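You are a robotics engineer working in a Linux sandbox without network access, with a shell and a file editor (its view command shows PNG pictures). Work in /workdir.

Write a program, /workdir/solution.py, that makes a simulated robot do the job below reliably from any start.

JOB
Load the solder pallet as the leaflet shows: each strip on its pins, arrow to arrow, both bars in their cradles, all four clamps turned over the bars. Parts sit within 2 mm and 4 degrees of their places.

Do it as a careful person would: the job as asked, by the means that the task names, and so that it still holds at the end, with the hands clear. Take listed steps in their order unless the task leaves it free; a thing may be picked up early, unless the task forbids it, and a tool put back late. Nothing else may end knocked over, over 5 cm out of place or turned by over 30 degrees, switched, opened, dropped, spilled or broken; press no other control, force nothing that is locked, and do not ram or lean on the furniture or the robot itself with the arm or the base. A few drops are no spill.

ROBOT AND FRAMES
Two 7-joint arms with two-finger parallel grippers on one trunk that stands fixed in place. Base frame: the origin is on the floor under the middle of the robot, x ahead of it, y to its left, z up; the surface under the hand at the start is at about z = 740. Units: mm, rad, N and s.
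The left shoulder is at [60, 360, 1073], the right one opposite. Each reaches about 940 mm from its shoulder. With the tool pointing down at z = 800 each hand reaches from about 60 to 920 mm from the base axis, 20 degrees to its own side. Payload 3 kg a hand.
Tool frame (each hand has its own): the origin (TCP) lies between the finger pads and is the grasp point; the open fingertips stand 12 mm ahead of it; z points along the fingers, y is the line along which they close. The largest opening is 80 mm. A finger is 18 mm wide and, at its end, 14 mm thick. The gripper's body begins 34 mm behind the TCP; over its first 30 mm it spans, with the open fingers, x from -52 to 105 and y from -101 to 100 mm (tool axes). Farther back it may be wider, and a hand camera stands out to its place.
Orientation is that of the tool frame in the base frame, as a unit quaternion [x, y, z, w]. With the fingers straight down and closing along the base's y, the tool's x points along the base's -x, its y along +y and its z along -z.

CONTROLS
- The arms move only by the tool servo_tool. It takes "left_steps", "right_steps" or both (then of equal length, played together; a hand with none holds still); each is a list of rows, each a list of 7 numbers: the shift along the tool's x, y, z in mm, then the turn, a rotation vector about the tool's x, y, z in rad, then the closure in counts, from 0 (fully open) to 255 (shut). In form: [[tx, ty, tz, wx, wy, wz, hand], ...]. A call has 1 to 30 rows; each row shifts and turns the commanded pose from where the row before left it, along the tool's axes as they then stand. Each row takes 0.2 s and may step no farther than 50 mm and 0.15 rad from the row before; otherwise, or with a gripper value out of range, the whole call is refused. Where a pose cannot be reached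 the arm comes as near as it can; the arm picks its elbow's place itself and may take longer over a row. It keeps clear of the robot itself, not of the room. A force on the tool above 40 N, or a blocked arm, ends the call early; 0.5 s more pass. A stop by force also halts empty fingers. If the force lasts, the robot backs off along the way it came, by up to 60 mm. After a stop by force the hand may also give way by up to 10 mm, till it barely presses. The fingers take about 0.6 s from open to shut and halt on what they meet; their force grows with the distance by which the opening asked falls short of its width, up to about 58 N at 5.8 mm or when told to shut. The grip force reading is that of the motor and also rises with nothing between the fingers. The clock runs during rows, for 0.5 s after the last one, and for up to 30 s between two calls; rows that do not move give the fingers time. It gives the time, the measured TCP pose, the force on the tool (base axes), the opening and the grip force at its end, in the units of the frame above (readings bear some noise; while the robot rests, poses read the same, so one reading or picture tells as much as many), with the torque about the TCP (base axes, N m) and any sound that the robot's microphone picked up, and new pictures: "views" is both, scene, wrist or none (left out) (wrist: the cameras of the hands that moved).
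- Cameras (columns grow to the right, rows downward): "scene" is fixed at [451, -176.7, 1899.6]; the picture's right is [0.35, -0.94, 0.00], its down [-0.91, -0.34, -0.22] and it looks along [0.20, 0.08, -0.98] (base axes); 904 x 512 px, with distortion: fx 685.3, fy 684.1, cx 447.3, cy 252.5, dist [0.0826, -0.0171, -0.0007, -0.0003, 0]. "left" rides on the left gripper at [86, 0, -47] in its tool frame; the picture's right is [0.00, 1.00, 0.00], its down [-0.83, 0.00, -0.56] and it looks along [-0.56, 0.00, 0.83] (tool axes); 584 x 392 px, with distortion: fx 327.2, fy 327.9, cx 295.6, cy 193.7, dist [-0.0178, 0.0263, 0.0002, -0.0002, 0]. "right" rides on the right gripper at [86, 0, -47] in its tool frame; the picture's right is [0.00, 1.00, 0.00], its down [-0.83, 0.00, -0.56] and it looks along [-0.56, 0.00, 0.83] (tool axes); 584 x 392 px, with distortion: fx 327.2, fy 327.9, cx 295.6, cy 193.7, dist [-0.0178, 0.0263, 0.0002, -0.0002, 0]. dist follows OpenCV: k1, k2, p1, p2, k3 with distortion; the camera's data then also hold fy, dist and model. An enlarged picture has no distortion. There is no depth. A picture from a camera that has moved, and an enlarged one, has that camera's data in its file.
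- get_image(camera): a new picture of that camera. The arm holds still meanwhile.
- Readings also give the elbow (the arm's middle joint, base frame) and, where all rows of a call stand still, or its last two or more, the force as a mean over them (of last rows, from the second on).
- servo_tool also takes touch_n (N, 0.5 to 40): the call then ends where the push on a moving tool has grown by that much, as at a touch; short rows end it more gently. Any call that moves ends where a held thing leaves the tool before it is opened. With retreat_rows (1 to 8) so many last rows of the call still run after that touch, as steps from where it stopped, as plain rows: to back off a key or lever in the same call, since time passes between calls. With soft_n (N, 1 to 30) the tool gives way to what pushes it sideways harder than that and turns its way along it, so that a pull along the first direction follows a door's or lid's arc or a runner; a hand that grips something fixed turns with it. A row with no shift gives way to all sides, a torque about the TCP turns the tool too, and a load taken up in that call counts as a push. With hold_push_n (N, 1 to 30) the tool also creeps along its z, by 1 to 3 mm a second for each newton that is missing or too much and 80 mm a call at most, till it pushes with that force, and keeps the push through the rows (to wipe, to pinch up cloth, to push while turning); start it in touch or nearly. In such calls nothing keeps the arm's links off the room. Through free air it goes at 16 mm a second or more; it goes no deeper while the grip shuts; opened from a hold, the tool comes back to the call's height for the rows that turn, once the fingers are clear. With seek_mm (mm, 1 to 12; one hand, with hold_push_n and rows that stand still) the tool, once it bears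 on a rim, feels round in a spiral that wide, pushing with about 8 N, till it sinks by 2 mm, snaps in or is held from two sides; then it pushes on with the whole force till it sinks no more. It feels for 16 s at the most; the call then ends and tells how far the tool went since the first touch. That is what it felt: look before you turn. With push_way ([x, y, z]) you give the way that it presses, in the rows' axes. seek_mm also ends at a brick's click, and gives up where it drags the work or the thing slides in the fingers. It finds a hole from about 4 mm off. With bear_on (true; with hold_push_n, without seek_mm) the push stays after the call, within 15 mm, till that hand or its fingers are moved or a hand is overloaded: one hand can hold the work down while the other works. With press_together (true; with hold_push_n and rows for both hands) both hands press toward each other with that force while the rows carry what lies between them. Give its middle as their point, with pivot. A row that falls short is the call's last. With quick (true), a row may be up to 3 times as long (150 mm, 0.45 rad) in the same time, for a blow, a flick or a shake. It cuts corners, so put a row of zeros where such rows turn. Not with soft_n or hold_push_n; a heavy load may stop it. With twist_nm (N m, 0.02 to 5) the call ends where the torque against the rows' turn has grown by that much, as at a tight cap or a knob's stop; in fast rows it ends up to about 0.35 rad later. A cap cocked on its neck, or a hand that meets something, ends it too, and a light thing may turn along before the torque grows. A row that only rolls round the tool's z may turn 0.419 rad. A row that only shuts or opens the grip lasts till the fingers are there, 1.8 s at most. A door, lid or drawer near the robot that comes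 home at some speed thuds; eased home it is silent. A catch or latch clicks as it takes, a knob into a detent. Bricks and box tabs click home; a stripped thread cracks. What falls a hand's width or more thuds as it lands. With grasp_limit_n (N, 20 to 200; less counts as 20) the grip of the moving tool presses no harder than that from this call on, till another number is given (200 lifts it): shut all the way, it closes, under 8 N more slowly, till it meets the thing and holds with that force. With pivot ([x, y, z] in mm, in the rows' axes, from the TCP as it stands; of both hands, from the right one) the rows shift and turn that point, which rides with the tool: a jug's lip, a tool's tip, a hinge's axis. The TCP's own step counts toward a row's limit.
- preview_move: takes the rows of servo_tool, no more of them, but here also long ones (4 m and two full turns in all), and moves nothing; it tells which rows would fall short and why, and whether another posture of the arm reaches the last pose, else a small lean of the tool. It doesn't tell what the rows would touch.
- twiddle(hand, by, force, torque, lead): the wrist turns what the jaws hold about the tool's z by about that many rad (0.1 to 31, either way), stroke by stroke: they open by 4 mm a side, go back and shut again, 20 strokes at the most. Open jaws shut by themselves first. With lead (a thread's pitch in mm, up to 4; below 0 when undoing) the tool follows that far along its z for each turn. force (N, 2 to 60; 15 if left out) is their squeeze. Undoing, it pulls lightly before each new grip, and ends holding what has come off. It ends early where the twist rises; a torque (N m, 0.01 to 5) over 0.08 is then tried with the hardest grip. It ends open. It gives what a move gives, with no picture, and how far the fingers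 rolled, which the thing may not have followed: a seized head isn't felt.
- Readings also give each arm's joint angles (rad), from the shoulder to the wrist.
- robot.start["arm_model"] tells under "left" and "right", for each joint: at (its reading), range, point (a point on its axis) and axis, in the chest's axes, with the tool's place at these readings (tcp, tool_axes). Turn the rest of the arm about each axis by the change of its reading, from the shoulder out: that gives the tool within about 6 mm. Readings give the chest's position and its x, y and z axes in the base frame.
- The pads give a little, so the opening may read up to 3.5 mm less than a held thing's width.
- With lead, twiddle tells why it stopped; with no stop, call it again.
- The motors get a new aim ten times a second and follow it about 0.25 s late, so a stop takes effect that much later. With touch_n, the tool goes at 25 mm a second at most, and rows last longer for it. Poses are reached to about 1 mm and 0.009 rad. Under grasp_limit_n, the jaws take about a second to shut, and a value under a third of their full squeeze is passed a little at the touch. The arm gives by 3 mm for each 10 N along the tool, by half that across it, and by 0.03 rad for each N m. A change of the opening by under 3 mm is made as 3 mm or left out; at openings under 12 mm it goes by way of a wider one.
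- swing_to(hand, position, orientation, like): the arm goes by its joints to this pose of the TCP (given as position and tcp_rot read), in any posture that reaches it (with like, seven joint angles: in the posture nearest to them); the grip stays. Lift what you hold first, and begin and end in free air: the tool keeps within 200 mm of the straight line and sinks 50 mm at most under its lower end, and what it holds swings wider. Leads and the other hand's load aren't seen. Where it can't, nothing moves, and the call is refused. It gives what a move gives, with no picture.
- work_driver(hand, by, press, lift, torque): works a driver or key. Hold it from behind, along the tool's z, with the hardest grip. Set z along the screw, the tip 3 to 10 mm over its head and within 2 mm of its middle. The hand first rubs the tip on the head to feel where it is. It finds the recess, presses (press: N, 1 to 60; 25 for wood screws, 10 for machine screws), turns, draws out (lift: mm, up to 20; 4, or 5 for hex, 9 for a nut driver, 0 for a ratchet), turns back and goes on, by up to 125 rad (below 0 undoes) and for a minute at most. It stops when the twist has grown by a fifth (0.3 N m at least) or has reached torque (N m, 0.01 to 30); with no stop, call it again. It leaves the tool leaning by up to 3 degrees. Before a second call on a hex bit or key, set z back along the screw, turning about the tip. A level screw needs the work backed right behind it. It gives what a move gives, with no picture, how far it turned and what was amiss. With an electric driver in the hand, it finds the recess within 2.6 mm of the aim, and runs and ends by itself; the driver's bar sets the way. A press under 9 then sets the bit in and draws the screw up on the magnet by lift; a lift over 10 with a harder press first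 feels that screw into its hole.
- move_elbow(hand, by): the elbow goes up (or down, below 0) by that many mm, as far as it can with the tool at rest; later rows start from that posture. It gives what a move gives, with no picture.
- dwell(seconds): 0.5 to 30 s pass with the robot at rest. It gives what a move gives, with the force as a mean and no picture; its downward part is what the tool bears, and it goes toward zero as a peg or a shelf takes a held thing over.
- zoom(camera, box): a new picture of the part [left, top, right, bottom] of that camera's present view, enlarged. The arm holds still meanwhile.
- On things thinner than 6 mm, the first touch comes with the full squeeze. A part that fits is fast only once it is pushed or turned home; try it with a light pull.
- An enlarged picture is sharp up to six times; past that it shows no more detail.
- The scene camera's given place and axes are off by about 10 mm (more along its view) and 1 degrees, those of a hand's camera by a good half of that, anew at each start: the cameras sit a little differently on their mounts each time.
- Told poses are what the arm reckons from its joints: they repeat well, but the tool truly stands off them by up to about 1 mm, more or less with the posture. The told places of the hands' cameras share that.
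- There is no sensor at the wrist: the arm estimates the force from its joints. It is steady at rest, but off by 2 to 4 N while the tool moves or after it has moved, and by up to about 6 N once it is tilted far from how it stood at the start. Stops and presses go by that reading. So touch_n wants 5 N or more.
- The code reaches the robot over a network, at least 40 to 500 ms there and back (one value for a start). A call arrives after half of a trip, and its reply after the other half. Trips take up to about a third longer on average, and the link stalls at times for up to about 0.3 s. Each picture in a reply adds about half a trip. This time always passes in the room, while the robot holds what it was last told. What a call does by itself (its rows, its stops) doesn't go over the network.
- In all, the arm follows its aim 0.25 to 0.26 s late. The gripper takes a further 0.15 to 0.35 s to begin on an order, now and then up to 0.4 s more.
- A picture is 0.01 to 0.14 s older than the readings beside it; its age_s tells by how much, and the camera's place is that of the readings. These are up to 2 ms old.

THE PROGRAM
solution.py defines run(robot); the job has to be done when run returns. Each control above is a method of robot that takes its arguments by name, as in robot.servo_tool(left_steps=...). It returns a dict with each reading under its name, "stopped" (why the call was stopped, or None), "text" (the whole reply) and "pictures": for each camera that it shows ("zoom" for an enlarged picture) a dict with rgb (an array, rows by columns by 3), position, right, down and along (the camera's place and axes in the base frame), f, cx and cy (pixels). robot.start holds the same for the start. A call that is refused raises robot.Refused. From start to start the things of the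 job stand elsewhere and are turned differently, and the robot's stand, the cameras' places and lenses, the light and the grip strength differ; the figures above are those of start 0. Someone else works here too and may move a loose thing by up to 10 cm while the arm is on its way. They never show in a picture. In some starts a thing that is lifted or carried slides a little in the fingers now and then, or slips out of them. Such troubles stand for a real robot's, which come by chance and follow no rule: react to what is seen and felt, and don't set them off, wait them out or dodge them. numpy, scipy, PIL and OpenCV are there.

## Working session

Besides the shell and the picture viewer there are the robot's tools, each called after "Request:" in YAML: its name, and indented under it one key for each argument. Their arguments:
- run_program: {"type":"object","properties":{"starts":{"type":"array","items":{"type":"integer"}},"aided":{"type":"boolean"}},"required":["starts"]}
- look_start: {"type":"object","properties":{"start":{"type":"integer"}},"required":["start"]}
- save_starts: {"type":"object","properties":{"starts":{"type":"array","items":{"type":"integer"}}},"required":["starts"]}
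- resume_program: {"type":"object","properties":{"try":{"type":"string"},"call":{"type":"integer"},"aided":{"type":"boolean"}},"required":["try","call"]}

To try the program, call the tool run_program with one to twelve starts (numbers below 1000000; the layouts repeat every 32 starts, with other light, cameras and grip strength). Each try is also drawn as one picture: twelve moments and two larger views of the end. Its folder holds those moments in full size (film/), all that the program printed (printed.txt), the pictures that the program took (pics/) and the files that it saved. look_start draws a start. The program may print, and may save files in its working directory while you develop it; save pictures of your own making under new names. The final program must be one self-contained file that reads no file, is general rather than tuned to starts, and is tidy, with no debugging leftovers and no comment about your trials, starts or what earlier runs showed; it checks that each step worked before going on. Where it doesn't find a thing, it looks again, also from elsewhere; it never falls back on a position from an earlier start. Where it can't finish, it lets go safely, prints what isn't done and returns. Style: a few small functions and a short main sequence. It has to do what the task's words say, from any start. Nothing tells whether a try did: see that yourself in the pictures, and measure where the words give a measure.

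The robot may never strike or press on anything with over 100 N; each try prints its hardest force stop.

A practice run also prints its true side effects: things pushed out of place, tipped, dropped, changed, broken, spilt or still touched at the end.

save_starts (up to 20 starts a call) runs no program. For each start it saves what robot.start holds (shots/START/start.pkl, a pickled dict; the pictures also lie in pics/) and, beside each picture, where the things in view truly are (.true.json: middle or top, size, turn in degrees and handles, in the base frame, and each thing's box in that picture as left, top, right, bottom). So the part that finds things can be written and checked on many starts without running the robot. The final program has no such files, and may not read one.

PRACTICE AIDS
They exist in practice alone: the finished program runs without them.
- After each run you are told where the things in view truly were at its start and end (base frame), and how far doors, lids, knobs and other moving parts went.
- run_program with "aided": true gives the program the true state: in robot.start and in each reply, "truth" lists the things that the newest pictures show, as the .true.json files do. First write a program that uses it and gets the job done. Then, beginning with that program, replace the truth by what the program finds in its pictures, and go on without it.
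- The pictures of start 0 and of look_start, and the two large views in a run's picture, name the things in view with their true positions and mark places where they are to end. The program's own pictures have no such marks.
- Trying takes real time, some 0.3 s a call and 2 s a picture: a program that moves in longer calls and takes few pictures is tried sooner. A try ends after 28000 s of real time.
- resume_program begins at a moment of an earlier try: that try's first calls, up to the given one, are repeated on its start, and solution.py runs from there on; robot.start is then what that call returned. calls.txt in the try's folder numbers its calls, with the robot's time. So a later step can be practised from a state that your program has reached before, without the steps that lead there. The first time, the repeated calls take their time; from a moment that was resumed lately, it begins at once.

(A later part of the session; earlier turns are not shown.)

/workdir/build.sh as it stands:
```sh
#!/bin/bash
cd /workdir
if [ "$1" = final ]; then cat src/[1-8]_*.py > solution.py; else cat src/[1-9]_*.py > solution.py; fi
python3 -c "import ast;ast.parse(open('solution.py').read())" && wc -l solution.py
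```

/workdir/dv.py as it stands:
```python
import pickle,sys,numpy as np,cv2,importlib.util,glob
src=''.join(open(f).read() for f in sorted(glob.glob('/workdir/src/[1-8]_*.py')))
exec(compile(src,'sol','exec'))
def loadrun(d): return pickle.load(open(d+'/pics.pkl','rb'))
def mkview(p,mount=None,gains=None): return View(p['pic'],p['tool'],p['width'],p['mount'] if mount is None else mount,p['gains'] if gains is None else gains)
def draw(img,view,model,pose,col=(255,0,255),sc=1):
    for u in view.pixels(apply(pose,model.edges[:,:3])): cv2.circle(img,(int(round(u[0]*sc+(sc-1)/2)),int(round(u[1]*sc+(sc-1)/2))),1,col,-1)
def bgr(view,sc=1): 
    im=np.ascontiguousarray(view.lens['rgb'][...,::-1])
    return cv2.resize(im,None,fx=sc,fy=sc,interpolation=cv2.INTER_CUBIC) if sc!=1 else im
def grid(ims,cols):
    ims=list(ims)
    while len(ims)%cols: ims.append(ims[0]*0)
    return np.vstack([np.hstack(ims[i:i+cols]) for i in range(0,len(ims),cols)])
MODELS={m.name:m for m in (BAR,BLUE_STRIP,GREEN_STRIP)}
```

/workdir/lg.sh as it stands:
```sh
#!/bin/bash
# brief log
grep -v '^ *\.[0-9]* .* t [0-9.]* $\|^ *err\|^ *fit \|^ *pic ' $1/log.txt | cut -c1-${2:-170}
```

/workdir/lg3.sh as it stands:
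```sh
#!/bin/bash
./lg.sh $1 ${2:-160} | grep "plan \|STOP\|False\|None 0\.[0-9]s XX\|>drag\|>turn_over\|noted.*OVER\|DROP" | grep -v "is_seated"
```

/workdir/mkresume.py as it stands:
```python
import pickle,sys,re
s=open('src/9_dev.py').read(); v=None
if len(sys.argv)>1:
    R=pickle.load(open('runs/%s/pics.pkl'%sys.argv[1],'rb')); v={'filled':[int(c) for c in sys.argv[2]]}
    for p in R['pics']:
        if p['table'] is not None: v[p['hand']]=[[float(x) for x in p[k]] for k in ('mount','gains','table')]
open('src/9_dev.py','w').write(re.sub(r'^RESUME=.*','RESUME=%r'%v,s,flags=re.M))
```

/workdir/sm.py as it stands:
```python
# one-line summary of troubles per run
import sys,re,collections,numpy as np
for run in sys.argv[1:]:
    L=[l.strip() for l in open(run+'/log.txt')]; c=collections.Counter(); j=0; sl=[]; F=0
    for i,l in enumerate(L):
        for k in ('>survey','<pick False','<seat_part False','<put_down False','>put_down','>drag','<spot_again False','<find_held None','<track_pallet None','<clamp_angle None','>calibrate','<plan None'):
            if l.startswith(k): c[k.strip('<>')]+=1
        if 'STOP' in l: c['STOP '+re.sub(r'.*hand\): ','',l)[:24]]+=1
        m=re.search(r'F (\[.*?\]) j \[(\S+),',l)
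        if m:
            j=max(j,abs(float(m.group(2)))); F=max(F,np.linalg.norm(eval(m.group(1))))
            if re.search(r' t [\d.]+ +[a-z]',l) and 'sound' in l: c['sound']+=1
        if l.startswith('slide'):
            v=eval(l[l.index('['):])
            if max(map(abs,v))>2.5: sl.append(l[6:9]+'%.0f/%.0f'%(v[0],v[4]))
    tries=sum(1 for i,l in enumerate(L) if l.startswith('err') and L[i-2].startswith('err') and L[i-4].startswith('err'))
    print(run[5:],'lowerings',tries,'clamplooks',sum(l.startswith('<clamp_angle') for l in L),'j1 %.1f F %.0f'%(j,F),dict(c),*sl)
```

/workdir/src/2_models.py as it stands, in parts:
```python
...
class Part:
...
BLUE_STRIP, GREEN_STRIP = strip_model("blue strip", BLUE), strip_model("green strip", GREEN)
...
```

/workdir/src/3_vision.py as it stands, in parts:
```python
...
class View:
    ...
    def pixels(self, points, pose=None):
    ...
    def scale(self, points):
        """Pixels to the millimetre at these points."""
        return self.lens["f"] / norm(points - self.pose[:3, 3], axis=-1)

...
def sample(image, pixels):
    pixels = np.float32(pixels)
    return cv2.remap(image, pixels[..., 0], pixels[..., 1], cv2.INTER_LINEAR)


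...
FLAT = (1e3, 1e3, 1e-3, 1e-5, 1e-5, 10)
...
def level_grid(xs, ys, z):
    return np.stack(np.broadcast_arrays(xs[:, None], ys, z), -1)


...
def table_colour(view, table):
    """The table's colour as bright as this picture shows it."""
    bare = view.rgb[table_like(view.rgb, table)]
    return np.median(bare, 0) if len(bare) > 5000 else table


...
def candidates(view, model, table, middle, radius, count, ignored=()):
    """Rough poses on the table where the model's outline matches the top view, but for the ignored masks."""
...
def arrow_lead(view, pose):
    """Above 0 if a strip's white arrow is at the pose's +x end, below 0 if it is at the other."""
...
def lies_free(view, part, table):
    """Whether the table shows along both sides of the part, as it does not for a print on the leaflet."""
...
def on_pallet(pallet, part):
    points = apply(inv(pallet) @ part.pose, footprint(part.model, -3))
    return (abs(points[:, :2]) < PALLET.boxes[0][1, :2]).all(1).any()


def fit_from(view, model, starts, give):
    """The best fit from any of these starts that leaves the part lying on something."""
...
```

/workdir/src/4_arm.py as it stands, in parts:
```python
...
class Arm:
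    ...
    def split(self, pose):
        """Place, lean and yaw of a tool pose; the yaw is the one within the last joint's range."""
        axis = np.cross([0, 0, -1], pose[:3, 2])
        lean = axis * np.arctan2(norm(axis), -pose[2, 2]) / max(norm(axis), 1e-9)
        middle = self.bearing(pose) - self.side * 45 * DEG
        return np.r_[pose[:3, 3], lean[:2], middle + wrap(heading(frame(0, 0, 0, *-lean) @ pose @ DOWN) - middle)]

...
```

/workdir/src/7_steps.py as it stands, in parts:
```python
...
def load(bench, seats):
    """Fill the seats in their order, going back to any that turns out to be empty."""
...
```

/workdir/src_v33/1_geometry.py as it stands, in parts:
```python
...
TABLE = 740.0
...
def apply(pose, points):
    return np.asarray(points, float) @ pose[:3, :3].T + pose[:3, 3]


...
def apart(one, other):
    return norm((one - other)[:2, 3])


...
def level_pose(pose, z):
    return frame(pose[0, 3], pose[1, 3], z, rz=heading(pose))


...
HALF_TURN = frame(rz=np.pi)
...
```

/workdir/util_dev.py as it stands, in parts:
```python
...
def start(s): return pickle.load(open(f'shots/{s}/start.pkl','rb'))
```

View /workdir/runs/043_start174/film.png

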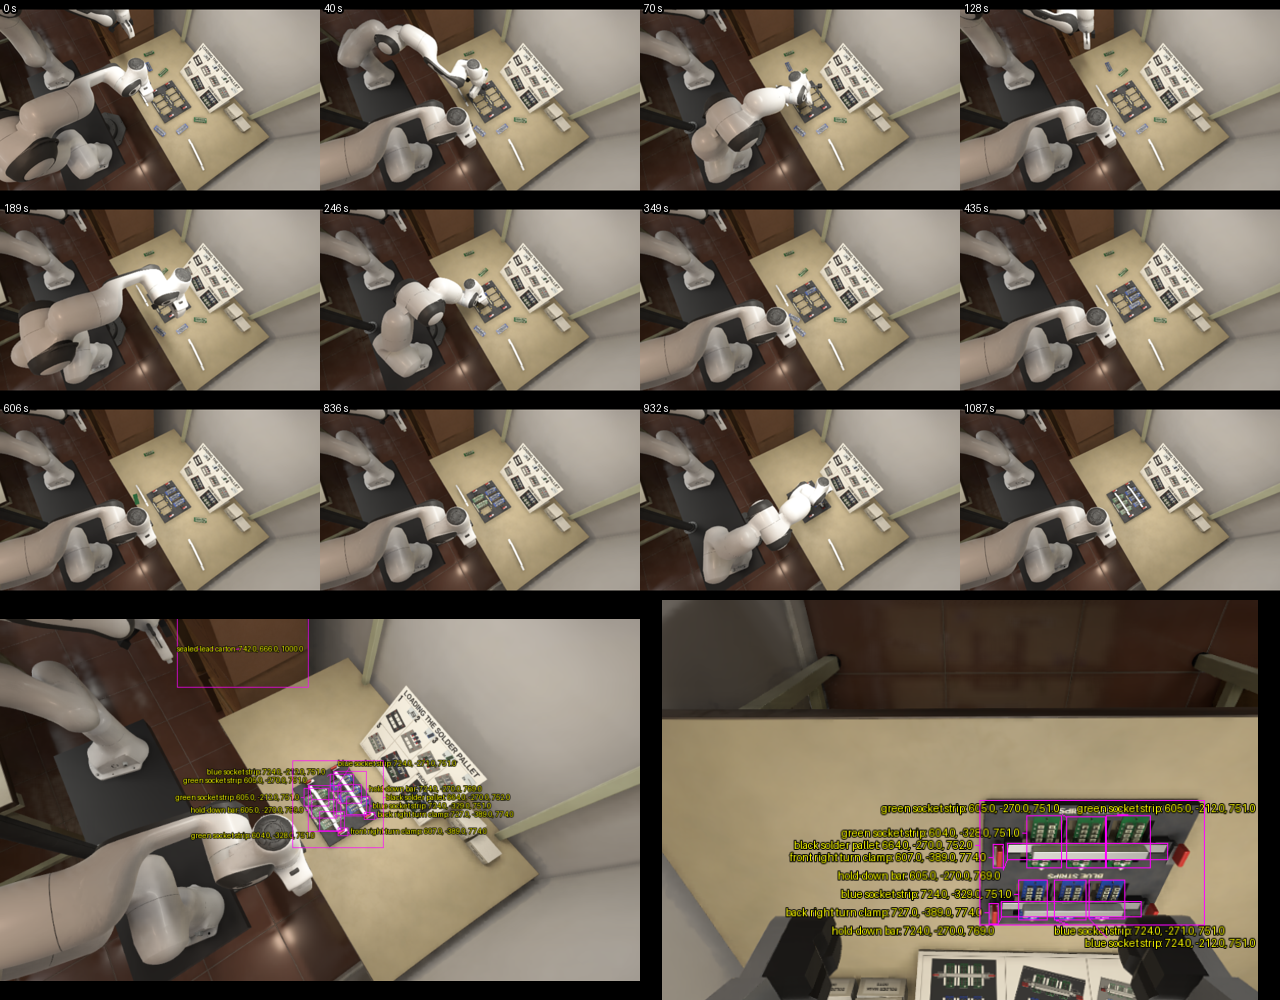

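```bash
cd /workdir; for R in $(grep -l ">turn_over" runs/0[2-4]*/log.txt); do for n in $(grep -n ">turn_over" $R | cut -d: -f1 | head -2); do echo "$R: $(head -n $n $R | grep '<plan' | tail -1 | sed 's/^ *<plan Carry//' | cut -c1-105)"; tail -n +$n $R | grep '^ *\.[0-9]' | sed -n '2,5p' | sed 's/ F \[.*\] t [0-9.]*//; s/^ *//' | cut -c1-75 | tr '\n' '|' | cut -c1-260; echo; done; done | tail -36
```

```text
runs/030_start19/log.txt: (right barOVER[658.4 49.2 740.0 h6.1 t0.0] [60.0 -0.0 15.0 h180.0 t0.0] w19 c0.0 None) 0.0s
.29 r [589.7 -61.9 979.8 h90.6 t89.9] w 18.30 |.30 l [597.2 57.8 1086.0 h-89.6 t0.6] w 60.00 |.31 l [596.5 57.7 984.9 h-89.5 t0.6] w 60.00 |.32 l [596.6 58.0 985.9 h-89.4 t0.4] w 13.60 |

runs/031_start19/log.txt: (left barOVER[658.4 49.4 740.0 h6.1 t0.0] [-60.0 0.0 15.0 h0.0 t0.0] w19 c0.0 None) 0.0s
.26 l [589.3 58.8 979.7 h-90.0 t89.8] w 18.30 |.27 r [599.2 -63.1 1087.8 h90.4 t0.6] w 60.00 |.28 r [598.8 -62.3 987.4 h90.3 t0.6] w 60.00 |.29 r [598.8 -62.3 987.5 h90.3 t0.6] w 13.50 |

runs/032_start19/log.txt: (left barOVER[658.7 49.1 740.0 h6.1 t0.0] [60.0 -0.0 15.0 h180.0 t0.0] w19 c0.0 None) 0.0s
.26 l [590.7 60.9 979.9 h-90.2 t0.3] w 18.30 |.27 r [484.0 -58.6 971.1 h89.7 t89.9] w 60.00 |.28 r [585.1 -60.6 970.4 h89.7 t89.9] w 60.00 |.29 r [585.1 -60.7 970.4 h89.7 t89.9] w 13.60 |

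runs/035_start157/log.txt: (right blue stripOVER[784.3 -61.9 739.6 h168.1 t0.0] [-24.0 0.0 14.7 h0.0 t5.0] w34 c1.0 None) 0.0s
.124 r [591.4 0.0 980.9 h-180.0 t89.9] w 32.80 |.125 r [591.4 0.0 980.8 h-180.0 t90.0] w 32.80 |.126 l [650.1 111.1 980.1 h-4.9 t89.7] w 59.80 |.127 l [640.7 11.0 979.3 h-5.0 t89.6] w 59.80 |

runs/038_start163/log.txt: (right barOVER[806.3 -71.7 761.3 h89.7 t19.0] [-60.0 0.0 20.0 h0.0 t0.0] w19 c10.0 None) 0.0s
.397 r [590.3 -61.6 980.1 h90.3 t0.2] w 18.40 |.398 l [481.9 57.2 967.8 h-89.8 t89.9] w 60.00 |.399 l [583.5 58.0 967.0 h-89.7 t89.8] w 60.00 |.400 l [583.5 58.0 967.1 h-89.7 t89.8] w 13.70 |

runs/038_start165/log.txt: (right barOVER[694.9 -168.8 759.4 h98.6 t16.1] [-50.0 0.0 15.7 h0.0 t5.0] w19 c1.8 None) 0.0s
.399 r [590.1 -59.3 979.5 h89.9 t0.3] w 18.60 |.400 l [481.5 52.6 978.7 h90.0 t89.8] w 59.90 |.401 l [582.2 52.5 979.0 h90.0 t89.8] w 59.90 |.402 l [582.4 52.5 979.3 h90.0 t89.8] w 13.50 |

runs/038_start167/log.txt: (right blue stripOVER[553.0 -176.4 742.6 h-37.9 t4.5] [-24.0 0.0 14.7 h0.0 t5.0] w34 c1.0 None) 0.0s
.134 r [589.3 0.4 980.1 h0.3 t89.7] w 32.70 |.135 l [647.4 112.9 979.3 h175.3 t89.8] w 60.10 |.136 l [638.2 12.2 979.7 h175.3 t89.8] w 60.10 |.137 l [638.3 12.3 979.9 h175.3 t89.8] w 32.70 |

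runs/038_start170/log.txt: (right barOVER[629.3 -170.7 758.6 h90.8 t2.2] [-60.0 0.0 15.0 h0.0 t0.0] w19 c0.0 None) 0.0s
.468 r [590.3 -60.0 979.9 h90.3 t0.3] w 18.30 |.469 l [483.1 58.2 971.2 h90.5 t89.7] w 60.00 |.470 l [582.7 59.7 972.0 h90.5 t89.7] w 60.00 |.471 l [583.2 59.3 972.3 h90.3 t89.8] w 13.80 |

runs/039_start172/log.txt: (left green stripOVER[571.8 -85.6 741.8 h93.0 t6.1] [24.0 -0.0 17.4 h180.0 t10.0] w34 c14.0 None) 0.0s
.77 l [589.2 1.4 978.9 h-0.2 t90.0] w 32.50 |.78 r [616.5 -124.5 979.5 h169.6 t89.9] w 60.50 |.79 r [634.8 -24.1 980.8 h169.6 t89.9] w 60.50 |.80 r [634.8 -24.5 980.1 h-10.5 t89.9] w 32.50 |

runs/040_start174/log.txt: (right green stripOVER[454.4 -125.1 739.3 h74.9 t0.5] [-24.0 0.0 16.0 h0.0 t0.0] w34 c10.0 None) 0.0s
.272 r [590.3 -1.3 980.5 h-179.6 t89.8] w 32.80 |.273 l [547.7 147.6 1006.6 h0.0 t58.8] w 60.10 STOP stopped in row 16 (left|.274 l [545.6 147.9 1008.3 h-0.3 t58.9] w 60.10 STOP stopped in row 2 (left|.275 l [380.3 430.7 1049.5 h-0.0 t0.2] w 60.10 |

runs/040_start174/log.txt: (right green stripOVER[600.6 -0.5 739.8 h-0.8 t0.0] [-24.0 0.0 14.0 h0.0 t0.0] w34 c0.0 None) 0.0s
.311 r [590.7 0.0 978.7 h-0.2 t90.0] w 32.80 |.312 l [542.1 155.6 1007.0 h-0.8 t55.8] w 60.10 STOP stopped in row 16 (lef|.313 l [539.1 161.0 1011.0 h-1.0 t55.9] w 60.10 STOP stopped in row 3 (left|.314 l [380.9 430.5 1050.6 h-0.3 t0.3] w 60.10 |

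runs/043_start174/log.txt: (right green stripOVER[453.7 -125.9 740.0 h74.9 t0.0] [-24.0 0.0 14.0 h0.0 t0.0] w34 c0.0 None) 0.0s
.58 r [590.7 -121.8 979.9 h0.2 t89.8] w 32.80 |.59 l [636.7 -7.9 979.8 h-179.8 t89.8] w 60.10 |.60 l [637.0 -108.0 979.3 h-179.8 t89.8] w 60.10 |.61 l [637.2 -107.9 979.9 h-179.8 t89.8] w 32.80 |
```

```bash
cd /workdir; grep -h "^TOSS=" runs/0[23]*/solution.py | sort | uniq -c; grep -n ">load" runs/043_start174/log.txt | cut -c1-30; grep -n "^ *\.[0-9]* \|>load" runs/043_start174/log.txt | grep -A1 -B1 ">load" | cut -c1-60 | tail -3; wc -l runs/043_start174/calls.txt; tail -2 runs/043_start174/calls.txt
```

```text
      3 TOSS={0:(100,135,None),3:(100,135,None),6:(80,130,None),7:(70,125,None)}
      2 TOSS={1:(65,75,None),4:(-115,120,None),6:(-75,125,None),7:(75,125,None)}
      2 TOSS={6:(80,130,None),7:(70,125,None)}
     30 TOSS={}
81:>load  (blue strip[60.0 58.
449:>load  (blue strip[60.0 58
434:    .158 r [622.1 -268.5 856.6 h9.5 t20.2] w 79.60 F [1.
449:>load  (blue strip[60.0 58.0 2.8 h0.0 t0.0] blue strip[6
452:    .160 r [509.1 -157.8 848.7 h87.6 t0.4] w 22.60 F [0.
431 runs/043_start174/calls.txt
430 1085.6 s servo_tool
431 1086.7 s swing_to
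```

```bash
cd /workdir; python3 mkresume.py; sed -i 's/^TOSS={}/TOSS={6:(80,130,None),7:(70,125,None)}/' src/9_dev.py; ./build.sh; python3 - <<'E'
import glob,pickle
s={}
for f in sorted(glob.glob('runs/0[2-4]*/pics.pkl'))[::1]:
    n=int(f.split('start')[1].split('/')[0])
    if n%32 in s: continue
    try: p=pickle.load(open(f,'rb'))['pallet']; s[n%32]=(n,round(p[0,3]),round(p[1,3]))
    except Exception as e: pass
print(sorted(s.values(),key=lambda v:v[2])[:10])
E
```

```text
1579 solution.py
[(19, 665, -271), (18, 666, -270), (156, 666, -270), (142, 664, -267), (172, 716, -221), (157, 665, -220), (159, 666, -171), (170, 712, -171), (166, 765, -171), (168, 716, -171)]
```

Request:
run_program:
  starts: [156,18]

```text
start 156: the program ran to its end; ended at 851 s after 352 calls; force stops 0; side effects: none; picture: runs/044_start156/film.png
truly, at the start (base frame, mm): green socket strip middle [538.0, -26.0, 748.0], turned 180.0 degrees; green socket strip middle [486.0, -333.0, 748.0], turned 31.0 degrees; green socket strip middle [634.0, 10.0, 748.0], turned 61.0 degrees; blue socket strip middle [592.0, -534.0, 748.0], turned 135.0 degrees; blue socket strip middle [782.0, -68.0, 748.0], turned 57.0 degrees; blue socket strip middle [830.0, -533.0, 748.0], turned 161.0 degrees; hold-down bar middle [646.0, 206.0, 749.0], turned 43.0 degrees; hold-down bar middle [596.0, -680.0, 749.0], turned 158.0 degrees; front right turn clamp middle [608.0, -389.0, 774.0], turned to 0.0 degrees (shut 0.0, open 90.0); black solder pallet middle [665.0, -270.0, 752.0], turned -90.0 degrees; back right turn clamp middle [728.0, -389.0, 774.0], turned to 0.0 degrees (shut 0.0, open 90.0); front left turn clamp middle [608.0, -151.0, 774.0], turned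 to 0.0 degrees (shut 0.0, open 90.0); back left turn clamp middle [728.0, -151.0, 774.0], turned to 0.0 degrees (shut 0.0, open 90.0); leaflet middle [966.0, -210.0, 873.0], turned -89.0 degrees
truly, at the end (base frame, mm): green socket strip middle [606.0, -269.0, 751.0], turned -90.0 degrees; green socket strip middle [606.0, -211.0, 751.0], turned -90.0 degrees; green socket strip middle [606.0, -327.0, 751.0], turned -90.0 degrees; blue socket strip middle [726.0, -328.0, 751.0], turned -90.0 degrees; blue socket strip middle [726.0, -211.0, 751.0], turned -90.0 degrees; blue socket strip middle [725.0, -270.0, 751.0], turned -90.0 degrees; hold-down bar middle [606.0, -269.0, 769.0], turned 90.0 degrees; hold-down bar middle [725.0, -270.0, 769.0], turned -90.0 degrees; front right turn clamp middle [605.0, -385.0, 774.0], turned to 90.0 degrees (shut 0.0, open 90.0); sealed lead carton middle [742.0, 666.0, 1000.0], turned -87.0 degrees; back right turn clamp middle [725.0, -386.0, 774.0], turned to 90.0 degrees (shut 0.0, open 90.0); black solder pallet middle [665.0, -269.0, 752.0], turned -90.0 degrees
truly, parts that move: front right turn clamp turns from 0 (shut) to 90 (open) degrees: 0 at the start, 0 to 90 on the way, 90 at the end; back right turn clamp turns from 0 (shut) to 90 (open) degrees: 0 at the start, 0 to 90 on the way, 90 at the end; front left turn clamp turns from 0 (shut) to 90 (open) degrees: 0 at the start, 0 to 90 on the way, 90 at the end; back left turn clamp turns from 0 (shut) to 90 (open) degrees: 0 at the start, 0 to 90 on the way, 90 at the end
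The pallet is loaded and clamped.

start 18: the program ran to its end; ended at 1349 s after 479 calls; force stops 0; side effects: none; picture: runs/044_start18/film.png
truly, at the start (base frame, mm): green socket strip middle [624.0, -69.0, 748.0], turned -127.0 degrees; green socket strip middle [852.0, -524.0, 748.0], turned 11.0 degrees; green socket strip middle [607.0, 79.0, 748.0], turned -63.0 degrees; blue socket strip middle [568.0, -590.0, 748.0], turned 162.0 degrees; blue socket strip middle [729.0, -53.0, 748.0], turned 19.0 degrees; blue socket strip middle [708.0, -503.0, 748.0], turned -131.0 degrees; hold-down bar middle [487.0, -5.0, 749.0], turned -105.0 degrees; hold-down bar middle [738.0, -686.0, 749.0], turned 8.0 degrees; front right turn clamp middle [608.0, -389.0, 774.0], turned to 0.0 degrees (shut 0.0, open 90.0); back right turn clamp middle [728.0, -389.0, 774.0], turned to 0.0 degrees (shut 0.0, open 90.0); black solder pallet middle [665.0, -270.0, 752.0], turned -90.0 degrees; front left turn clamp middle [608.0, -151.0, 774.0], turned to 0.0 degrees (shut 0.0, open 90.0); back left turn clamp middle [728.0, -151.0, 774.0], turned to 0.0 degrees (shut 0.0, open 90.0); leaflet middle [973.0, -190.0, 873.0], turned -99.0 degrees
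truly, at the end (base frame, mm): green socket strip middle [605.0, -213.0, 751.0], turned -90.0 degrees; green socket strip middle [605.0, -329.0, 751.0], turned -90.0 degrees; green socket strip middle [605.0, -271.0, 751.0], turned -90.0 degrees; blue socket strip middle [725.0, -329.0, 751.0], turned -90.0 degrees; blue socket strip middle [726.0, -213.0, 751.0], turned -90.0 degrees; blue socket strip middle [726.0, -271.0, 751.0], turned -90.0 degrees; hold-down bar middle [725.0, -271.0, 769.0], turned -90.0 degrees; hold-down bar middle [605.0, -271.0, 769.0], turned 90.0 degrees; front right turn clamp middle [605.0, -387.0, 774.0], turned to 90.0 degrees (shut 0.0, open 90.0); sealed lead carton middle [742.0, 666.0, 1000.0], turned -87.0 degrees; back right turn clamp middle [725.0, -388.0, 774.0], turned to 90.0 degrees (shut 0.0, open 90.0); black solder pallet middle [665.0, -271.0, 752.0], turned -90.0 degrees
truly, parts that move: front right turn clamp turns from 0 (shut) to 90 (open) degrees: 0 at the start, 0 to 90 on the way, 90 at the end; back right turn clamp turns from 0 (shut) to 90 (open) degrees: 0 at the start, 0 to 90 on the way, 90 at the end; front left turn clamp turns from 0 (shut) to 90 (open) degrees: 0 at the start, 0 to 90 on the way, 90 at the end; back left turn clamp turns from 0 (shut) to 90 (open) degrees: 0 at the start, 0 to 90 on the way, 90 at the end
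The pallet is loaded and clamped.
```

```bash
cd /workdir; python3 sm.py runs/044_*; for R in runs/044*/log.txt; do for n in $(grep -n ">turn_over" $R | cut -d: -f1); do echo "$R: $(head -n $n $R | grep '<plan' | tail -1 | sed 's/^ *<plan Carry//' | cut -c1-105)"; tail -n +$n $R | grep '^ *\.[0-9]' | sed -n '2,5p' | sed 's/ F \[.*\] t [0-9.]*//; s/^ *//' | cut -c1-75 | tr '\n' '|' | cut -c1-260; echo; done; done; ./lg3.sh runs/044_start18 | cut -c1-140 | sed 's/^ *//' | tail -24
```

```text
044_start156 lowerings 9 clamplooks 8 j1 1.3 F 8 {'calibrate': 2, 'survey': 4, 'put_down': 1}
044_start18 lowerings 13 clamplooks 8 j1 0.9 F 9 {'calibrate': 2, 'survey': 7, 'STOP the held thing left the ': 1, 'seat_part False': 2, 'pick False': 2, 'STOP the force on the tool ch': 5, 'put_down': 3}
runs/044_start156/log.txt: (right barOVER[649.6 58.9 740.0 h-2.3 t0.0] [-60.0 0.0 15.0 h0.0 t0.0] w19 c0.0 None) 0.0s
.242 r [590.4 -179.9 979.1 h90.2 t0.3] w 18.50 |.243 l [481.1 -60.8 970.2 h-89.7 t89.8] w 59.80 |.244 l [581.1 -60.1 970.4 h-89.7 t89.7] w 59.80 |.245 l [581.0 -60.0 970.5 h-90.2 t89.7] w 13.60 |

runs/044_start18/log.txt: (right barOVER[661.3 70.9 740.0 h-1.2 t0.0] [-60.0 0.0 15.0 h0.0 t0.0] w19 c0.0 None) 0.0s
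.290 r [589.2 -179.7 979.7 h89.8 t0.5] w 18.50 |.291 l [480.5 -60.3 969.2 h90.0 t89.9] w 60.10 |.292 l [580.9 -61.0 969.4 h90.0 t90.0] w 60.10 |.293 l [580.9 -61.0 969.6 h90.0 t90.0] w 13.70 |

runs/044_start18/log.txt: (right barOVER[640.0 24.8 740.0 h-12.6 t0.0] [-60.0 0.0 15.0 h0.0 t0.0] w19 c0.0 None) 0.0s
.374 r [590.2 -181.0 980.0 h89.7 t0.3] w 18.50 |.375 l [479.4 -60.8 971.0 h-90.5 t89.3] w 60.10 |.376 l [581.0 -61.9 970.4 h-90.5 t89.3] w 60.10 |.377 l [581.0 -61.5 969.8 h-90.5 t89.3] w 13.40 |

<pick False 0.4s
<plan Carry(right green strip[852.0 -524.1 740.0 h-79.1 t0.0] [0.0 0.0 24.5 h180.0 t15.0] w22 c3.0 None) 0.0s
.175 r [606.0 -327.9 773.8 h179.9 t15.3] w 20.60 F [0.4, 2.4, 2.7] j [-0.6, 0.7, 0.6, 2.2, -1.3, 0.3, -2.1] t 455.90 STOP stopped in row
<ease False
.183 r [605.2 -328.1 773.8 h-179.9 t15.5] w 20.60 F [1.2, 2.0, 2.8] j [-0.6, 0.7, 0.5, 2.2, -1.3, 0.3, -2.1] t 469.40 STOP stopped in ro
<ease False
.191 r [604.8 -327.9 773.8 h180.0 t15.7] w 20.60 F [-0.8, 1.3, 2.6] j [-0.6, 0.7, 0.5, 2.2, -1.3, 0.2, -2.1] t 483.10 STOP stopped in ro
<ease False
.199 r [605.2 -328.5 773.6 h-179.8 t16.1] w 20.60 F [-0.3, 0.9, 1.6] j [-0.6, 0.6, 0.5, 2.2, -1.3, 0.2, -2.1] t 496.90 STOP stopped in r
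<ease False
.207 r [605.3 -328.5 773.6 h179.6 t16.0] w 20.60 F [-0.8, 2.8, 2.5] j [-0.6, 0.6, 0.5, 2.2, -1.3, 0.2, -2.1] t 510.90 STOP stopped in ro
<ease False
<seat_part False 2.0s
<plan Carry(right green strip[481.0 -329.9 740.0 h90.1 t0.0] [0.0 0.0 22.6 h0.0 t0.0] w22 c0.0 None) 0.0s
<plan Carry(right bar[487.2 -5.7 740.0 h75.7 t0.0] [-36.0 0.0 18.0 h0.0 t0.0] w14 c0.0 None) 0.0s
noted barOVER[661.3 70.9 740.0 h-1.2 t0.0] bar[738.2 -685.8 740.0 h7.7 t0.0] missing
<plan Carry(right barOVER[661.3 70.9 740.0 h-1.2 t0.0] [-60.0 0.0 15.0 h0.0 t0.0] w19 c0.0 None) 0.0s
>turn_over  right
<plan Carry(right bar[571.2 -60.3 740.0 h0.2 t0.0] [-36.0 0.0 18.0 h0.0 t0.0] w14 c0.0 None) 0.0s
<plan Carry(right bar[738.4 -686.0 740.0 h7.7 t0.0] [-36.0 0.0 18.0 h0.0 t0.0] w14 c0.0 None) 0.0s
noted barOVER[640.0 24.8 740.0 h-12.6 t0.0] missing
<plan Carry(right barOVER[640.0 24.8 740.0 h-12.6 t0.0] [-60.0 0.0 15.0 h0.0 t0.0] w19 c0.0 None) 0.0s
>turn_over  right
<plan Carry(right bar[572.5 -59.9 740.0 h0.1 t0.0] [-36.0 0.0 18.0 h0.0 t0.0] w14 c0.0 None) 0.0s
```

```bash
cd /workdir; R=runs/044_start18/log.txt; a=$(grep -n '^ *\.168 \|^ *\.169 ' $R | head -1 | cut -d: -f1); tail -n +$((a-8)) $R | grep -v "fit green" | sed 's/ t [0-9.]* / /; s/^ *//' | cut -c1-140 | head -52; python3 - <<'E'
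import pickle
s=pickle.load(open('/workdir/shots/0/start.pkl','rb')); print([[round(x,2) for x in r] for r in s['arm_model']['right']['range']])
E
```

```text
<plan Carry(right green strip[852.0 -524.1 740.0 h-79.1 t0.0] [0.0 0.0 24.5 h180.0 t15.0] w22 c3.0 None) 0.0s
>pick  Carry(right green strip[852.0 -524.1 740.0 h-79.1 t0.0] [0.0 0.0 24.5 h180.0 t15.0] w22 c3.0 None)
.164 r [851.8 -523.8 820.7 h100.9 t15.4] w 30.40 F [0.3, 3.5, 2.2] j [-0.3, 1.2, 0.4, 0.9, -0.7, 1.1, -1.6] 
pic 52
<spot_again True 0.3s
.166 r [851.6 -524.1 786.2 h100.8 t14.8] w 30.40 F [1.7, 3.1, -0.6] j [-0.3, 1.3, 0.4, 0.8, -0.7, 1.1, -1.7] 
err [0.02, 0.44, 0.38, 0.28, -0.2, 0.14]
.167 r [851.9 -523.6 765.3 h100.9 t15.1] w 30.40 F [0.2, 3.3, 0.7] j [-0.3, 1.4, 0.4, 0.7, -0.7, 1.1, -1.7] 
.168 r [851.9 -523.5 765.3 h100.9 t15.1] w 20.60 F [0.3, 3.4, 0.7] j [-0.3, 1.4, 0.4, 0.7, -0.7, 1.1, -1.7] 
.169 r [851.9 -523.9 790.3 h100.9 t15.1] w 20.60 F [1.3, 1.6, 0.4] j [-0.3, 1.3, 0.4, 0.8, -0.7, 1.1, -1.7] 
<pick True 0.4s
>seat_part  right green strip[-60.0 -58.0 2.8 h0.0 t0.0]
.170 r [603.6 -328.7 792.6 h-179.9 t14.9] w 20.60 F [0.3, -0.2, 0.0] j [-0.7, 0.6, 0.6, 2.2, -1.3, 0.3, -2.2] 
pic 53
<find_held [604.1 -329.4 766.8 h0.2 t0.5] 0.2s
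slide green strip [0.15, 0.7, 0.6, 0.04, -0.34, -0.08]
fit pallet [665.3 -270.3 740.0 h0.2 t0.0] 0.75 0.98 162 16803
fit pallet [665.3 -270.3 740.0 h0.2 t0.0] 0.75 0.96 160 16683
<track_pallet [665.3 -270.3 740.0 h0.2 t0.0] 0.1s
>ease
.172 r [605.1 -328.1 787.3 h-179.9 t15.6] w 20.60 F [1.9, 1.2, 1.8] j [-0.7, 0.6, 0.6, 2.2, -1.3, 0.3, -2.1] 
err [0.52, 0.23, -0.63, -0.02, 0.2, 0.0]
.173 r [604.8 -328.2 781.2 h-179.9 t15.6] w 20.60 F [0.4, 1.6, 1.3] j [-0.7, 0.6, 0.6, 2.2, -1.3, 0.3, -2.1] 
err [-0.06, 0.33, 0.35, -0.02, 0.2, 0.0]
.174 r [604.3 -327.6 776.9 h-179.9 t15.2] w 20.60 F [2.4, 1.9, 1.7] j [-0.6, 0.7, 0.6, 2.2, -1.3, 0.3, -2.1] 
err [-0.49, -0.27, 0.02, -0.25, -0.26, -0.03]
.175 r [606.0 -327.9 773.8 h179.9 t15.3] w 20.60 F [0.4, 2.4, 2.7] j [-0.6, 0.7, 0.6, 2.2, -1.3, 0.3, -2.1] STOP stopped in row 9 (right han
.176 r [605.1 -328.2 783.2 h180.0 t15.2] w 20.60 F [0.3, 1.4, -0.2] j [-0.7, 0.6, 0.6, 2.2, -1.3, 0.3, -2.1] 
<ease False
.177 r [605.2 -328.1 798.2 h180.0 t15.2] w 20.60 F [0.6, 0.2, 0.6] j [-0.7, 0.6, 0.6, 2.3, -1.2, 0.3, -2.2] 
.178 r [604.1 -327.9 792.4 h-179.4 t15.6] w 20.60 F [1.7, 1.8, 2.1] j [-0.7, 0.6, 0.6, 2.2, -1.3, 0.3, -2.1] 
pic 54
<find_held [604.1 -328.6 766.7 h0.7 t0.1] 0.2s
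slide green strip [-0.79, 0.05, -0.27, 0.03, -0.31, -0.04]
fit pallet [665.0 -270.6 740.1 h0.2 t0.0] 0.76 0.98 164 17329
fit pallet [665.0 -270.6 740.1 h0.2 t0.0] 0.76 0.97 162 17229
<track_pallet [665.0 -270.6 740.1 h0.2 t0.0] 0.1s
>ease
.180 r [604.9 -328.0 786.4 h-179.7 t15.2] w 20.60 F [1.4, 0.3, 0.3] j [-0.7, 0.6, 0.6, 2.2, -1.3, 0.3, -2.1] 
err [-0.27, -0.07, 0.14, -0.32, -0.56, -0.18]
.181 r [605.1 -327.5 782.0 h179.6 t15.9] w 20.60 F [1.0, -0.5, 2.9] j [-0.6, 0.6, 0.6, 2.2, -1.3, 0.3, -2.1] 
err [0.08, -0.57, -0.38, 0.05, 0.14, 0.45]
.182 r [605.5 -328.2 776.7 h-179.7 t16.2] w 20.60 F [1.8, 0.5, 0.4] j [-0.6, 0.6, 0.5, 2.2, -1.4, 0.3, -2.1] 
err [0.25, 0.14, 0.5, -0.21, 0.48, -0.16]
.183 r [605.2 -328.1 773.8 h-179.9 t15.5] w 20.60 F [1.2, 2.0, 2.8] j [-0.6, 0.7, 0.5, 2.2, -1.3, 0.3, -2.1] STOP stopped in row 9 (right ha
.184 r [605.0 -328.9 783.1 h-179.9 t15.5] w 20.60 F [0.0, 1.3, -1.3] j [-0.6, 0.6, 0.6, 2.2, -1.3, 0.3, -2.1] 
<ease False
.185 r [604.8 -328.7 798.5 h-179.9 t15.5] w 20.60 F [1.1, -0.2, 1.1] j [-0.7, 0.6, 0.6, 2.3, -1.2, 0.3, -2.2] 
.186 r [604.9 -328.2 792.3 h180.0 t15.7] w 20.60 F [1.5, 0.6, 2.2] j [-0.6, 0.6, 0.6, 2.2, -1.3, 0.3, -2.1] 
pic 55
<find_held [605.5 -328.5 766.6 h0.2 t0.3] 0.2s
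slide green strip [0.5, -0.26, 0.06, -0.04, -0.03, -0.04]
[[-2.86, 2.86], [-1.73, 1.73], [-2.86, 2.86], [0.1, 3.04], [-2.86, 2.86], [-0.58, 3.12], [-3.65, 2.08]]
```

```bash
cd /workdir; R=runs/044_start18/log.txt; grep -n ">put_down\|<plan\|noted\|spot_again\|<pick" $R | sed 's/ \+/ /g' | cut -c1-190 | sed -n '14,36p'; cat t23.py
```

```text
291: <spot_again True 0.4s
297: <pick True 0.4s
351: <plan Carry(right green strip[624.5 -69.1 740.0 h-37.0 t0.0] [0.0 0.0 22.6 h0.0 t0.0] w22 c0.0 None) 0.0s
355: <spot_again True 0.4s
361: <pick True 0.4s
415: <plan Carry(right green strip[606.3 78.7 740.0 h27.6 t0.0] [0.0 0.0 22.6 h0.0 t0.0] w22 c0.0 None) 0.0s
419: <spot_again True 0.4s
425: <pick True 0.4s
479: <plan Carry(right green strip[852.2 -518.2 740.0 h-79.7 t0.0] [0.0 0.0 24.5 h180.0 t15.0] w22 c3.0 None) 0.0s
483: <spot_again True 0.4s
484: <pick False 0.4s
485: <plan Carry(right green strip[851.9 -523.9 740.0 h101.0 t0.0] [0.0 0.0 24.5 h0.0 t15.0] w22 c3.0 None) 0.0s
489: <spot_again True 0.4s
490: <pick False 0.4s
491: <plan Carry(right green strip[852.0 -524.1 740.0 h-79.1 t0.0] [0.0 0.0 24.5 h180.0 t15.0] w22 c3.0 None) 0.0s
495: <spot_again True 0.3s
501: <pick True 0.4s
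655: >put_down right [480.0 -330.0 740.0 h-90.0 t0.0]
721: noted green strip[481.0 -329.9 740.0 h90.1 t0.0] bar[487.2 -5.7 740.0 h75.7 t0.0] bar[738.4 -685.9 740.0 h7.7 t0.0] missing
724: <plan Carry(right green strip[481.0 -329.9 740.0 h90.1 t0.0] [0.0 0.0 22.6 h0.0 t0.0] w22 c0.0 None) 0.0s
730: <spot_again True 0.4s
736: <pick True 0.4s
824: <plan Carry(right bar[487.2 -5.7 740.0 h75.7 t0.0] [-36.0 0.0 18.0 h0.0 t0.0] w14 c0.0 None) 0.0s
from dv import *
ims=[]
for a in sys.argv[1:]:
    run,idx=a.split(':'); R=loadrun('runs/'+run)
    for i in map(int,idx.split(',')):
        p=R['pics'][i]; im=bgr(mkview(p),1.3); cv2.putText(im,'%s %d'%(run,i),(4,14),0,0.5,(0,255,255),1); ims.append(im)
cv2.imwrite('pics/t6.png',grid(ims,2))
```

```bash
cd /workdir; cat dv.py | head -40; python3 t23.py 044_start18:50,51,52,53
```

```text
import pickle,sys,numpy as np,cv2,importlib.util,glob
src=''.join(open(f).read() for f in sorted(glob.glob('/workdir/src/[1-8]_*.py')))
exec(compile(src,'sol','exec'))
def loadrun(d): return pickle.load(open(d+'/pics.pkl','rb'))
def mkview(p,mount=None,gains=None): return View(p['pic'],p['tool'],p['width'],p['mount'] if mount is None else mount,p['gains'] if gains is None else gains)
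def draw(img,view,model,pose,col=(255,0,255),sc=1):
    for u in view.pixels(apply(pose,model.edges[:,:3])): cv2.circle(img,(int(round(u[0]*sc+(sc-1)/2)),int(round(u[1]*sc+(sc-1)/2))),1,col,-1)
def bgr(view,sc=1): 
    im=np.ascontiguousarray(view.lens['rgb'][...,::-1])
    return cv2.resize(im,None,fx=sc,fy=sc,interpolation=cv2.INTER_CUBIC) if sc!=1 else im
def grid(ims,cols):
    ims=list(ims)
    while len(ims)%cols: ims.append(ims[0]*0)
    return np.vstack([np.hstack(ims[i:i+cols]) for i in range(0,len(ims),cols)])
MODELS={m.name:m for m in (BAR,BLUE_STRIP,GREEN_STRIP)}
```

View /workdir/pics/t6.png

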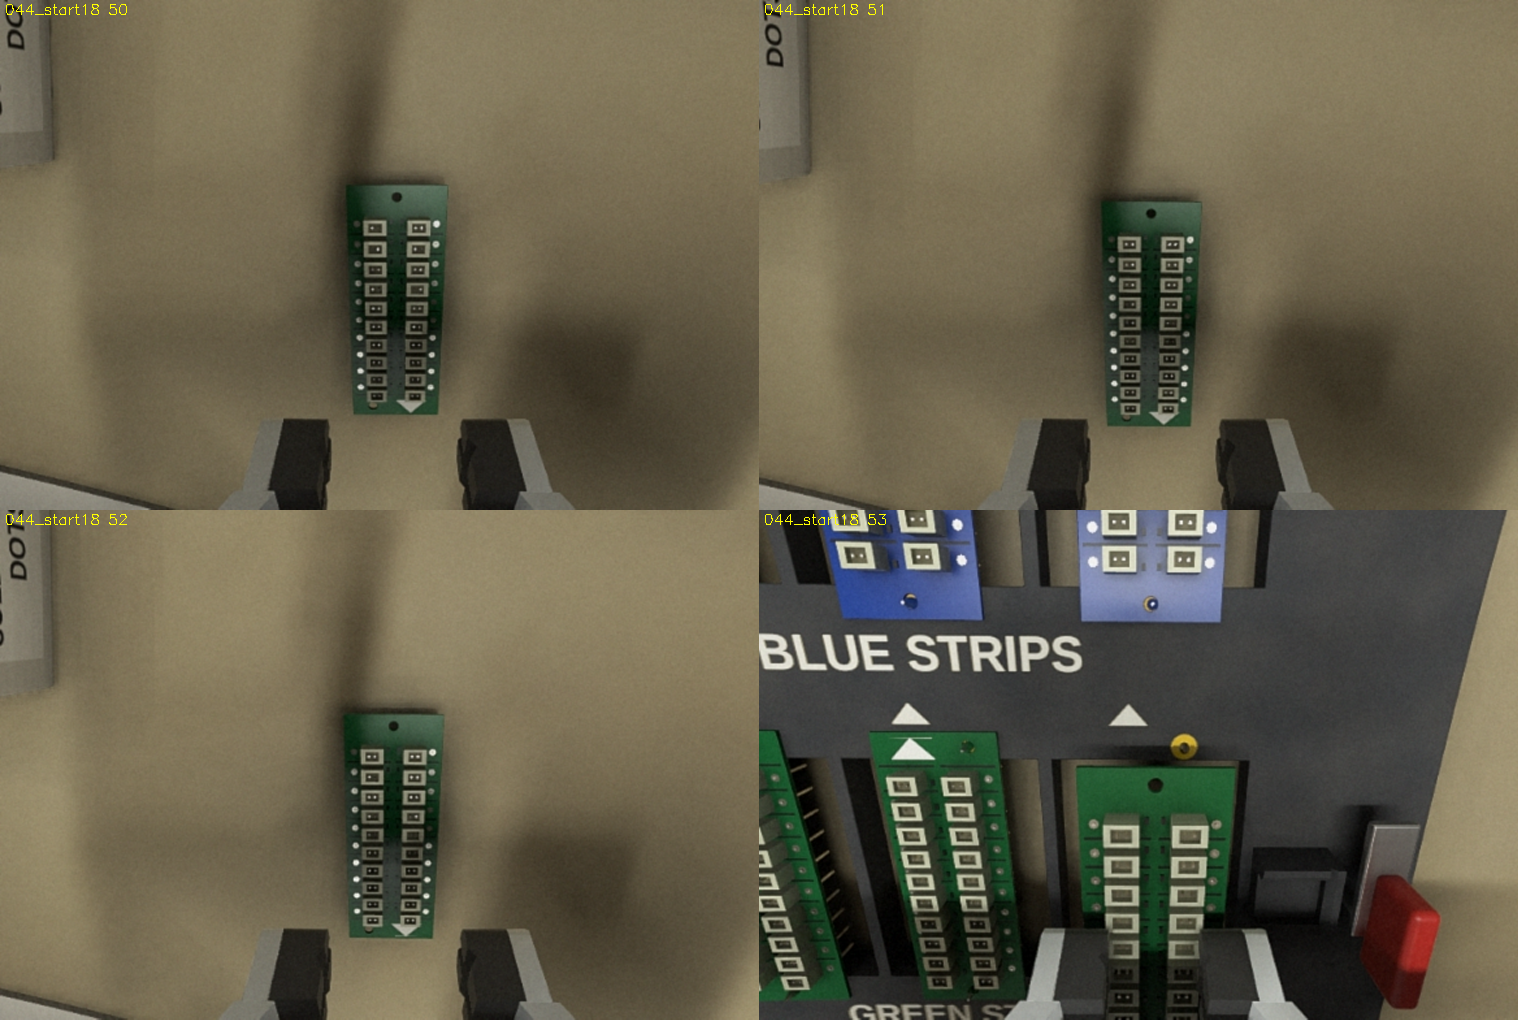

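```bash
cd /workdir; grep -l "arrows.pkl" *.py; for f in $(grep -l "arrows.pkl" *.py); do echo "--- $f"; cat $f | cut -c1-200; done; ls runs/044_start18; ls runs/*/pics.pkl | wc -l; sed -n '/_PICS.append/p' src/9_dev.py
```

```text
t30.py
t31.py
--- t30.py
from dv import *
import re
out=[]
for run in sorted(glob.glob('runs/01[6-9]*')+glob.glob('runs/02*')):
    if '017_' in run: continue
    R=loadrun(run)
    for i,p in enumerate(R['pics']):
        if not ('pick' in p['tag'] or 'sweep' in p['tag'] or 'survey' in p['tag']) or 'check_seats' in p['tag'] or p['table'] is None: continue
        if 'survey' in p['tag'] and i%3: continue
        v=mkview(p); c=v.pose; t=c[:3,3]+c[:3,2]*(c[2,3]-TABLE)/-c[2,2]
        for model in (BLUE_STRIP,GREEN_STRIP):
            for r in candidates(v,model,table_colour(v,p['table']),t[:2],100 if c[2,3]<TABLE+250 else 300,3):
                if on_pallet(p['pallet'],Part(model,r)): continue
                f=fit_from(v,model,[level_pose(r,p['pallet'][2,3])],FLAT)
                if f.outline<0.9 or not lies_free(v,Part(model,f.pose),p['table']): continue
                patch = np.array([(x, y, BOARD[1, 2]) for x in (39.5, 40.5, 41.5) for y in (4.5, 6, 7.5)])
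                row=[]
                tab=table_colour(v,p['table'])
                sock=np.percentile(sample(v.shades[WHITE],v.pixels(apply(f.pose,underside(box(0,0,35,10,16,16),1)))[None]),85)
                for end in (f.pose,f.pose@HALF_TURN):
                    arrow, bare = apply(end, patch), apply(end, patch * [1, 0, 1] + [1.5, 13.5, 0])
                    S2=SOCKETS+[[-1.5,-1,0],[1.5,1,0.5]]; seen = v.sees(arrow, [(end, S2)]) & v.sees(bare, [(end, S2)])
                    row+= [sample(v.shades[WHITE], v.pixels(q[seen])[None]).mean() if seen.sum()>=3 else np.nan for q in (arrow,bare)]
                out.append((run,i,model.name,v.scale(f.pose[:3,3]),*row,sock))
pickle.dump(out,open('arrows.pkl','wb')); print(len(out))
--- t31.py
import pickle,numpy as np,cv2
o=pickle.load(open('arrows.pkl','rb'))
im=np.full((900,1400,3),255,np.uint8)
for k,fn in enumerate((lambda w,p,s:(w-p)/(w+p),lambda w,p,s:(w-p)/(s-p))):
    for y in np.arange(-0.2,1.11,0.1):
        Y=int(750-600*y); cv2.line(im,(700*k,Y),(700*k+690,Y),(220,220,220)); cv2.putText(im,'%.1f'%y,(700*k,Y),0,0.4,(0,0,0))
    for x in np.arange(0.5,3,0.5): cv2.putText(im,'%.1f'%x,(int(700*k+240*x),890),0,0.4,(0,0,0))
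    for r in o:
        sc,a,b,c,d,s=r[3:]
        v=[fn(a,b,s),fn(c,d,s)]
        both=not np.isnan(v).any()
        for x in v:
            if not np.isnan(x): cv2.circle(im,(int(700*k+240*sc),int(750-600*np.clip(x,-0.2,1.2))),2,((0,0,255) if x==max(v) else (255,0,0)) if both else (0,160,0),-1)
cv2.imwrite('pics/t6.png',im)
calls.txt
film
film.png
log.txt
pics
pics.pkl
printed.txt
solution.py
86
    _PICS.append(dict(pic=v.lens,tool=v.tool,width=self.width,mount=self.mount,gains=self.gains,table=self.table,hand=self.hand,pallet=b.pallet,held=self.held and self.held.name,over=self.held and self.held.righted is not None,grasp=self.grasp,filled=[SEATS.index(s) for s in b.filled],tag='/'.join(f.name for f in _tb.extract_stack()[:-1] if f.name not in('g','run','_run','<module>'))[-60:],truth=_ST.get('truth')))
```

```bash
cd /workdir; cat > t39.py <<'E'
from dv import *
from multiprocessing import Pool
def job(run):
    out=[]
    try: R=loadrun(run)
    except Exception: return out
    for i,p in enumerate(R['pics']):
        if p['table'] is None or 'check_seats' in p['tag'] or 'search_pallet' in p['tag']: continue
        close=p['tag'].endswith('spot_again/_look2') or 'spot_again' in p['tag'] or 'inspect' in p['tag']
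        if not close and not ('sweep' in p['tag'] and i%4==0): continue
        v=mkview(p); c=v.pose; t=c[:3,3]+c[:3,2]*(c[2,3]-TABLE)/-c[2,2]
        for model in (BLUE_STRIP,GREEN_STRIP):
            for r in candidates(v,model,table_colour(v,p['table']),t[:2],100 if close else 300,2):
                if on_pallet(p['pallet'],Part(model,r)): continue
                if close and apart(r,p['tool'])>40 and 'inspect' not in p['tag']: continue
                f=fit_from(v,model,[level_pose(r,p['pallet'][2,3])],FLAT)
                if f.outline<0.85 or (close and f.detail<0.6) or not lies_free(v,Part(model,f.pose),p['table']): continue
                q={k:p[k] for k in ('pic','tool','width','mount','gains')}
                out.append((run,i,model.name,f.pose,arrow_lead(v,f.pose),v.scale(f.pose[:3,3])))
    return out
runs=[r for r in sorted(glob.glob('runs/0[2-4]*')) if r[5:8] in ('021','022','023','024','025','026','027','028','033','034','035','036','038','040','044')]
with Pool(2) as P: res=sum(P.map(job,runs,1),[])
pickle.dump(res,open('arrows2.pkl','wb')); print(len(runs),len(res))
E
OMP_NUM_THREADS=1 timeout 560 python3 t39.py
```

```text
39 431
```

```bash
cd /workdir; cat > t40.py <<'E'
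from dv import *
res=pickle.load(open('arrows2.pkl','rb')); acc={}; R=None; cur=None; views=[]
xs=np.arange(33,48,0.1); ys=np.arange(-18,18,0.1)
for run,i,name,pose,lead,sc in res:
    if run!=cur: R=loadrun(run); cur=run
    p=R['pics'][i]; views.append({k:p[k] for k in ('pic','tool','width','mount','gains')})
    if sc<1.6 or abs(lead)<25: continue
    v=mkview(p); P=pose if lead>0 else pose@HALF_TURN
    for k,end in enumerate((P,P@HALF_TURN)):
        if apply(inv(end),v.pose[:3,3])[0]<45: continue
        acc.setdefault((name,k),[]).append(sample(v.rgb,v.pixels(apply(end,level_grid(xs,ys,10.5)))))
pickle.dump(views,open('/tmp/views.pkl','wb'))
ims=[]
for k in sorted(acc):
    im=np.uint8(np.clip(np.median(acc[k],0),0,255))[...,::-1]; im=cv2.resize(im,None,fx=2,fy=2); print(k,len(acc[k]))
    for x in range(34,48,2): cv2.putText(im,str(x),(0,int((x-33)*20)+4),0,0.4,(0,255,255)); cv2.line(im,(20,int((x-33)*20)),(30,int((x-33)*20)),(0,255,255))
    for y in range(-16,18,2): cv2.putText(im,str(y),(int((y+18)*20)-6,296),0,0.4,(0,255,255)); cv2.line(im,(int((y+18)*20),275),(int((y+18)*20),285),(0,255,255))
    ims.append(im)
cv2.imwrite('pics/t6.png',grid(ims,2))
E
python3 t40.py
```

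```text
('blue strip', 0) 46
('blue strip', 1) 83
('green strip', 0) 26
('green strip', 1) 97
```

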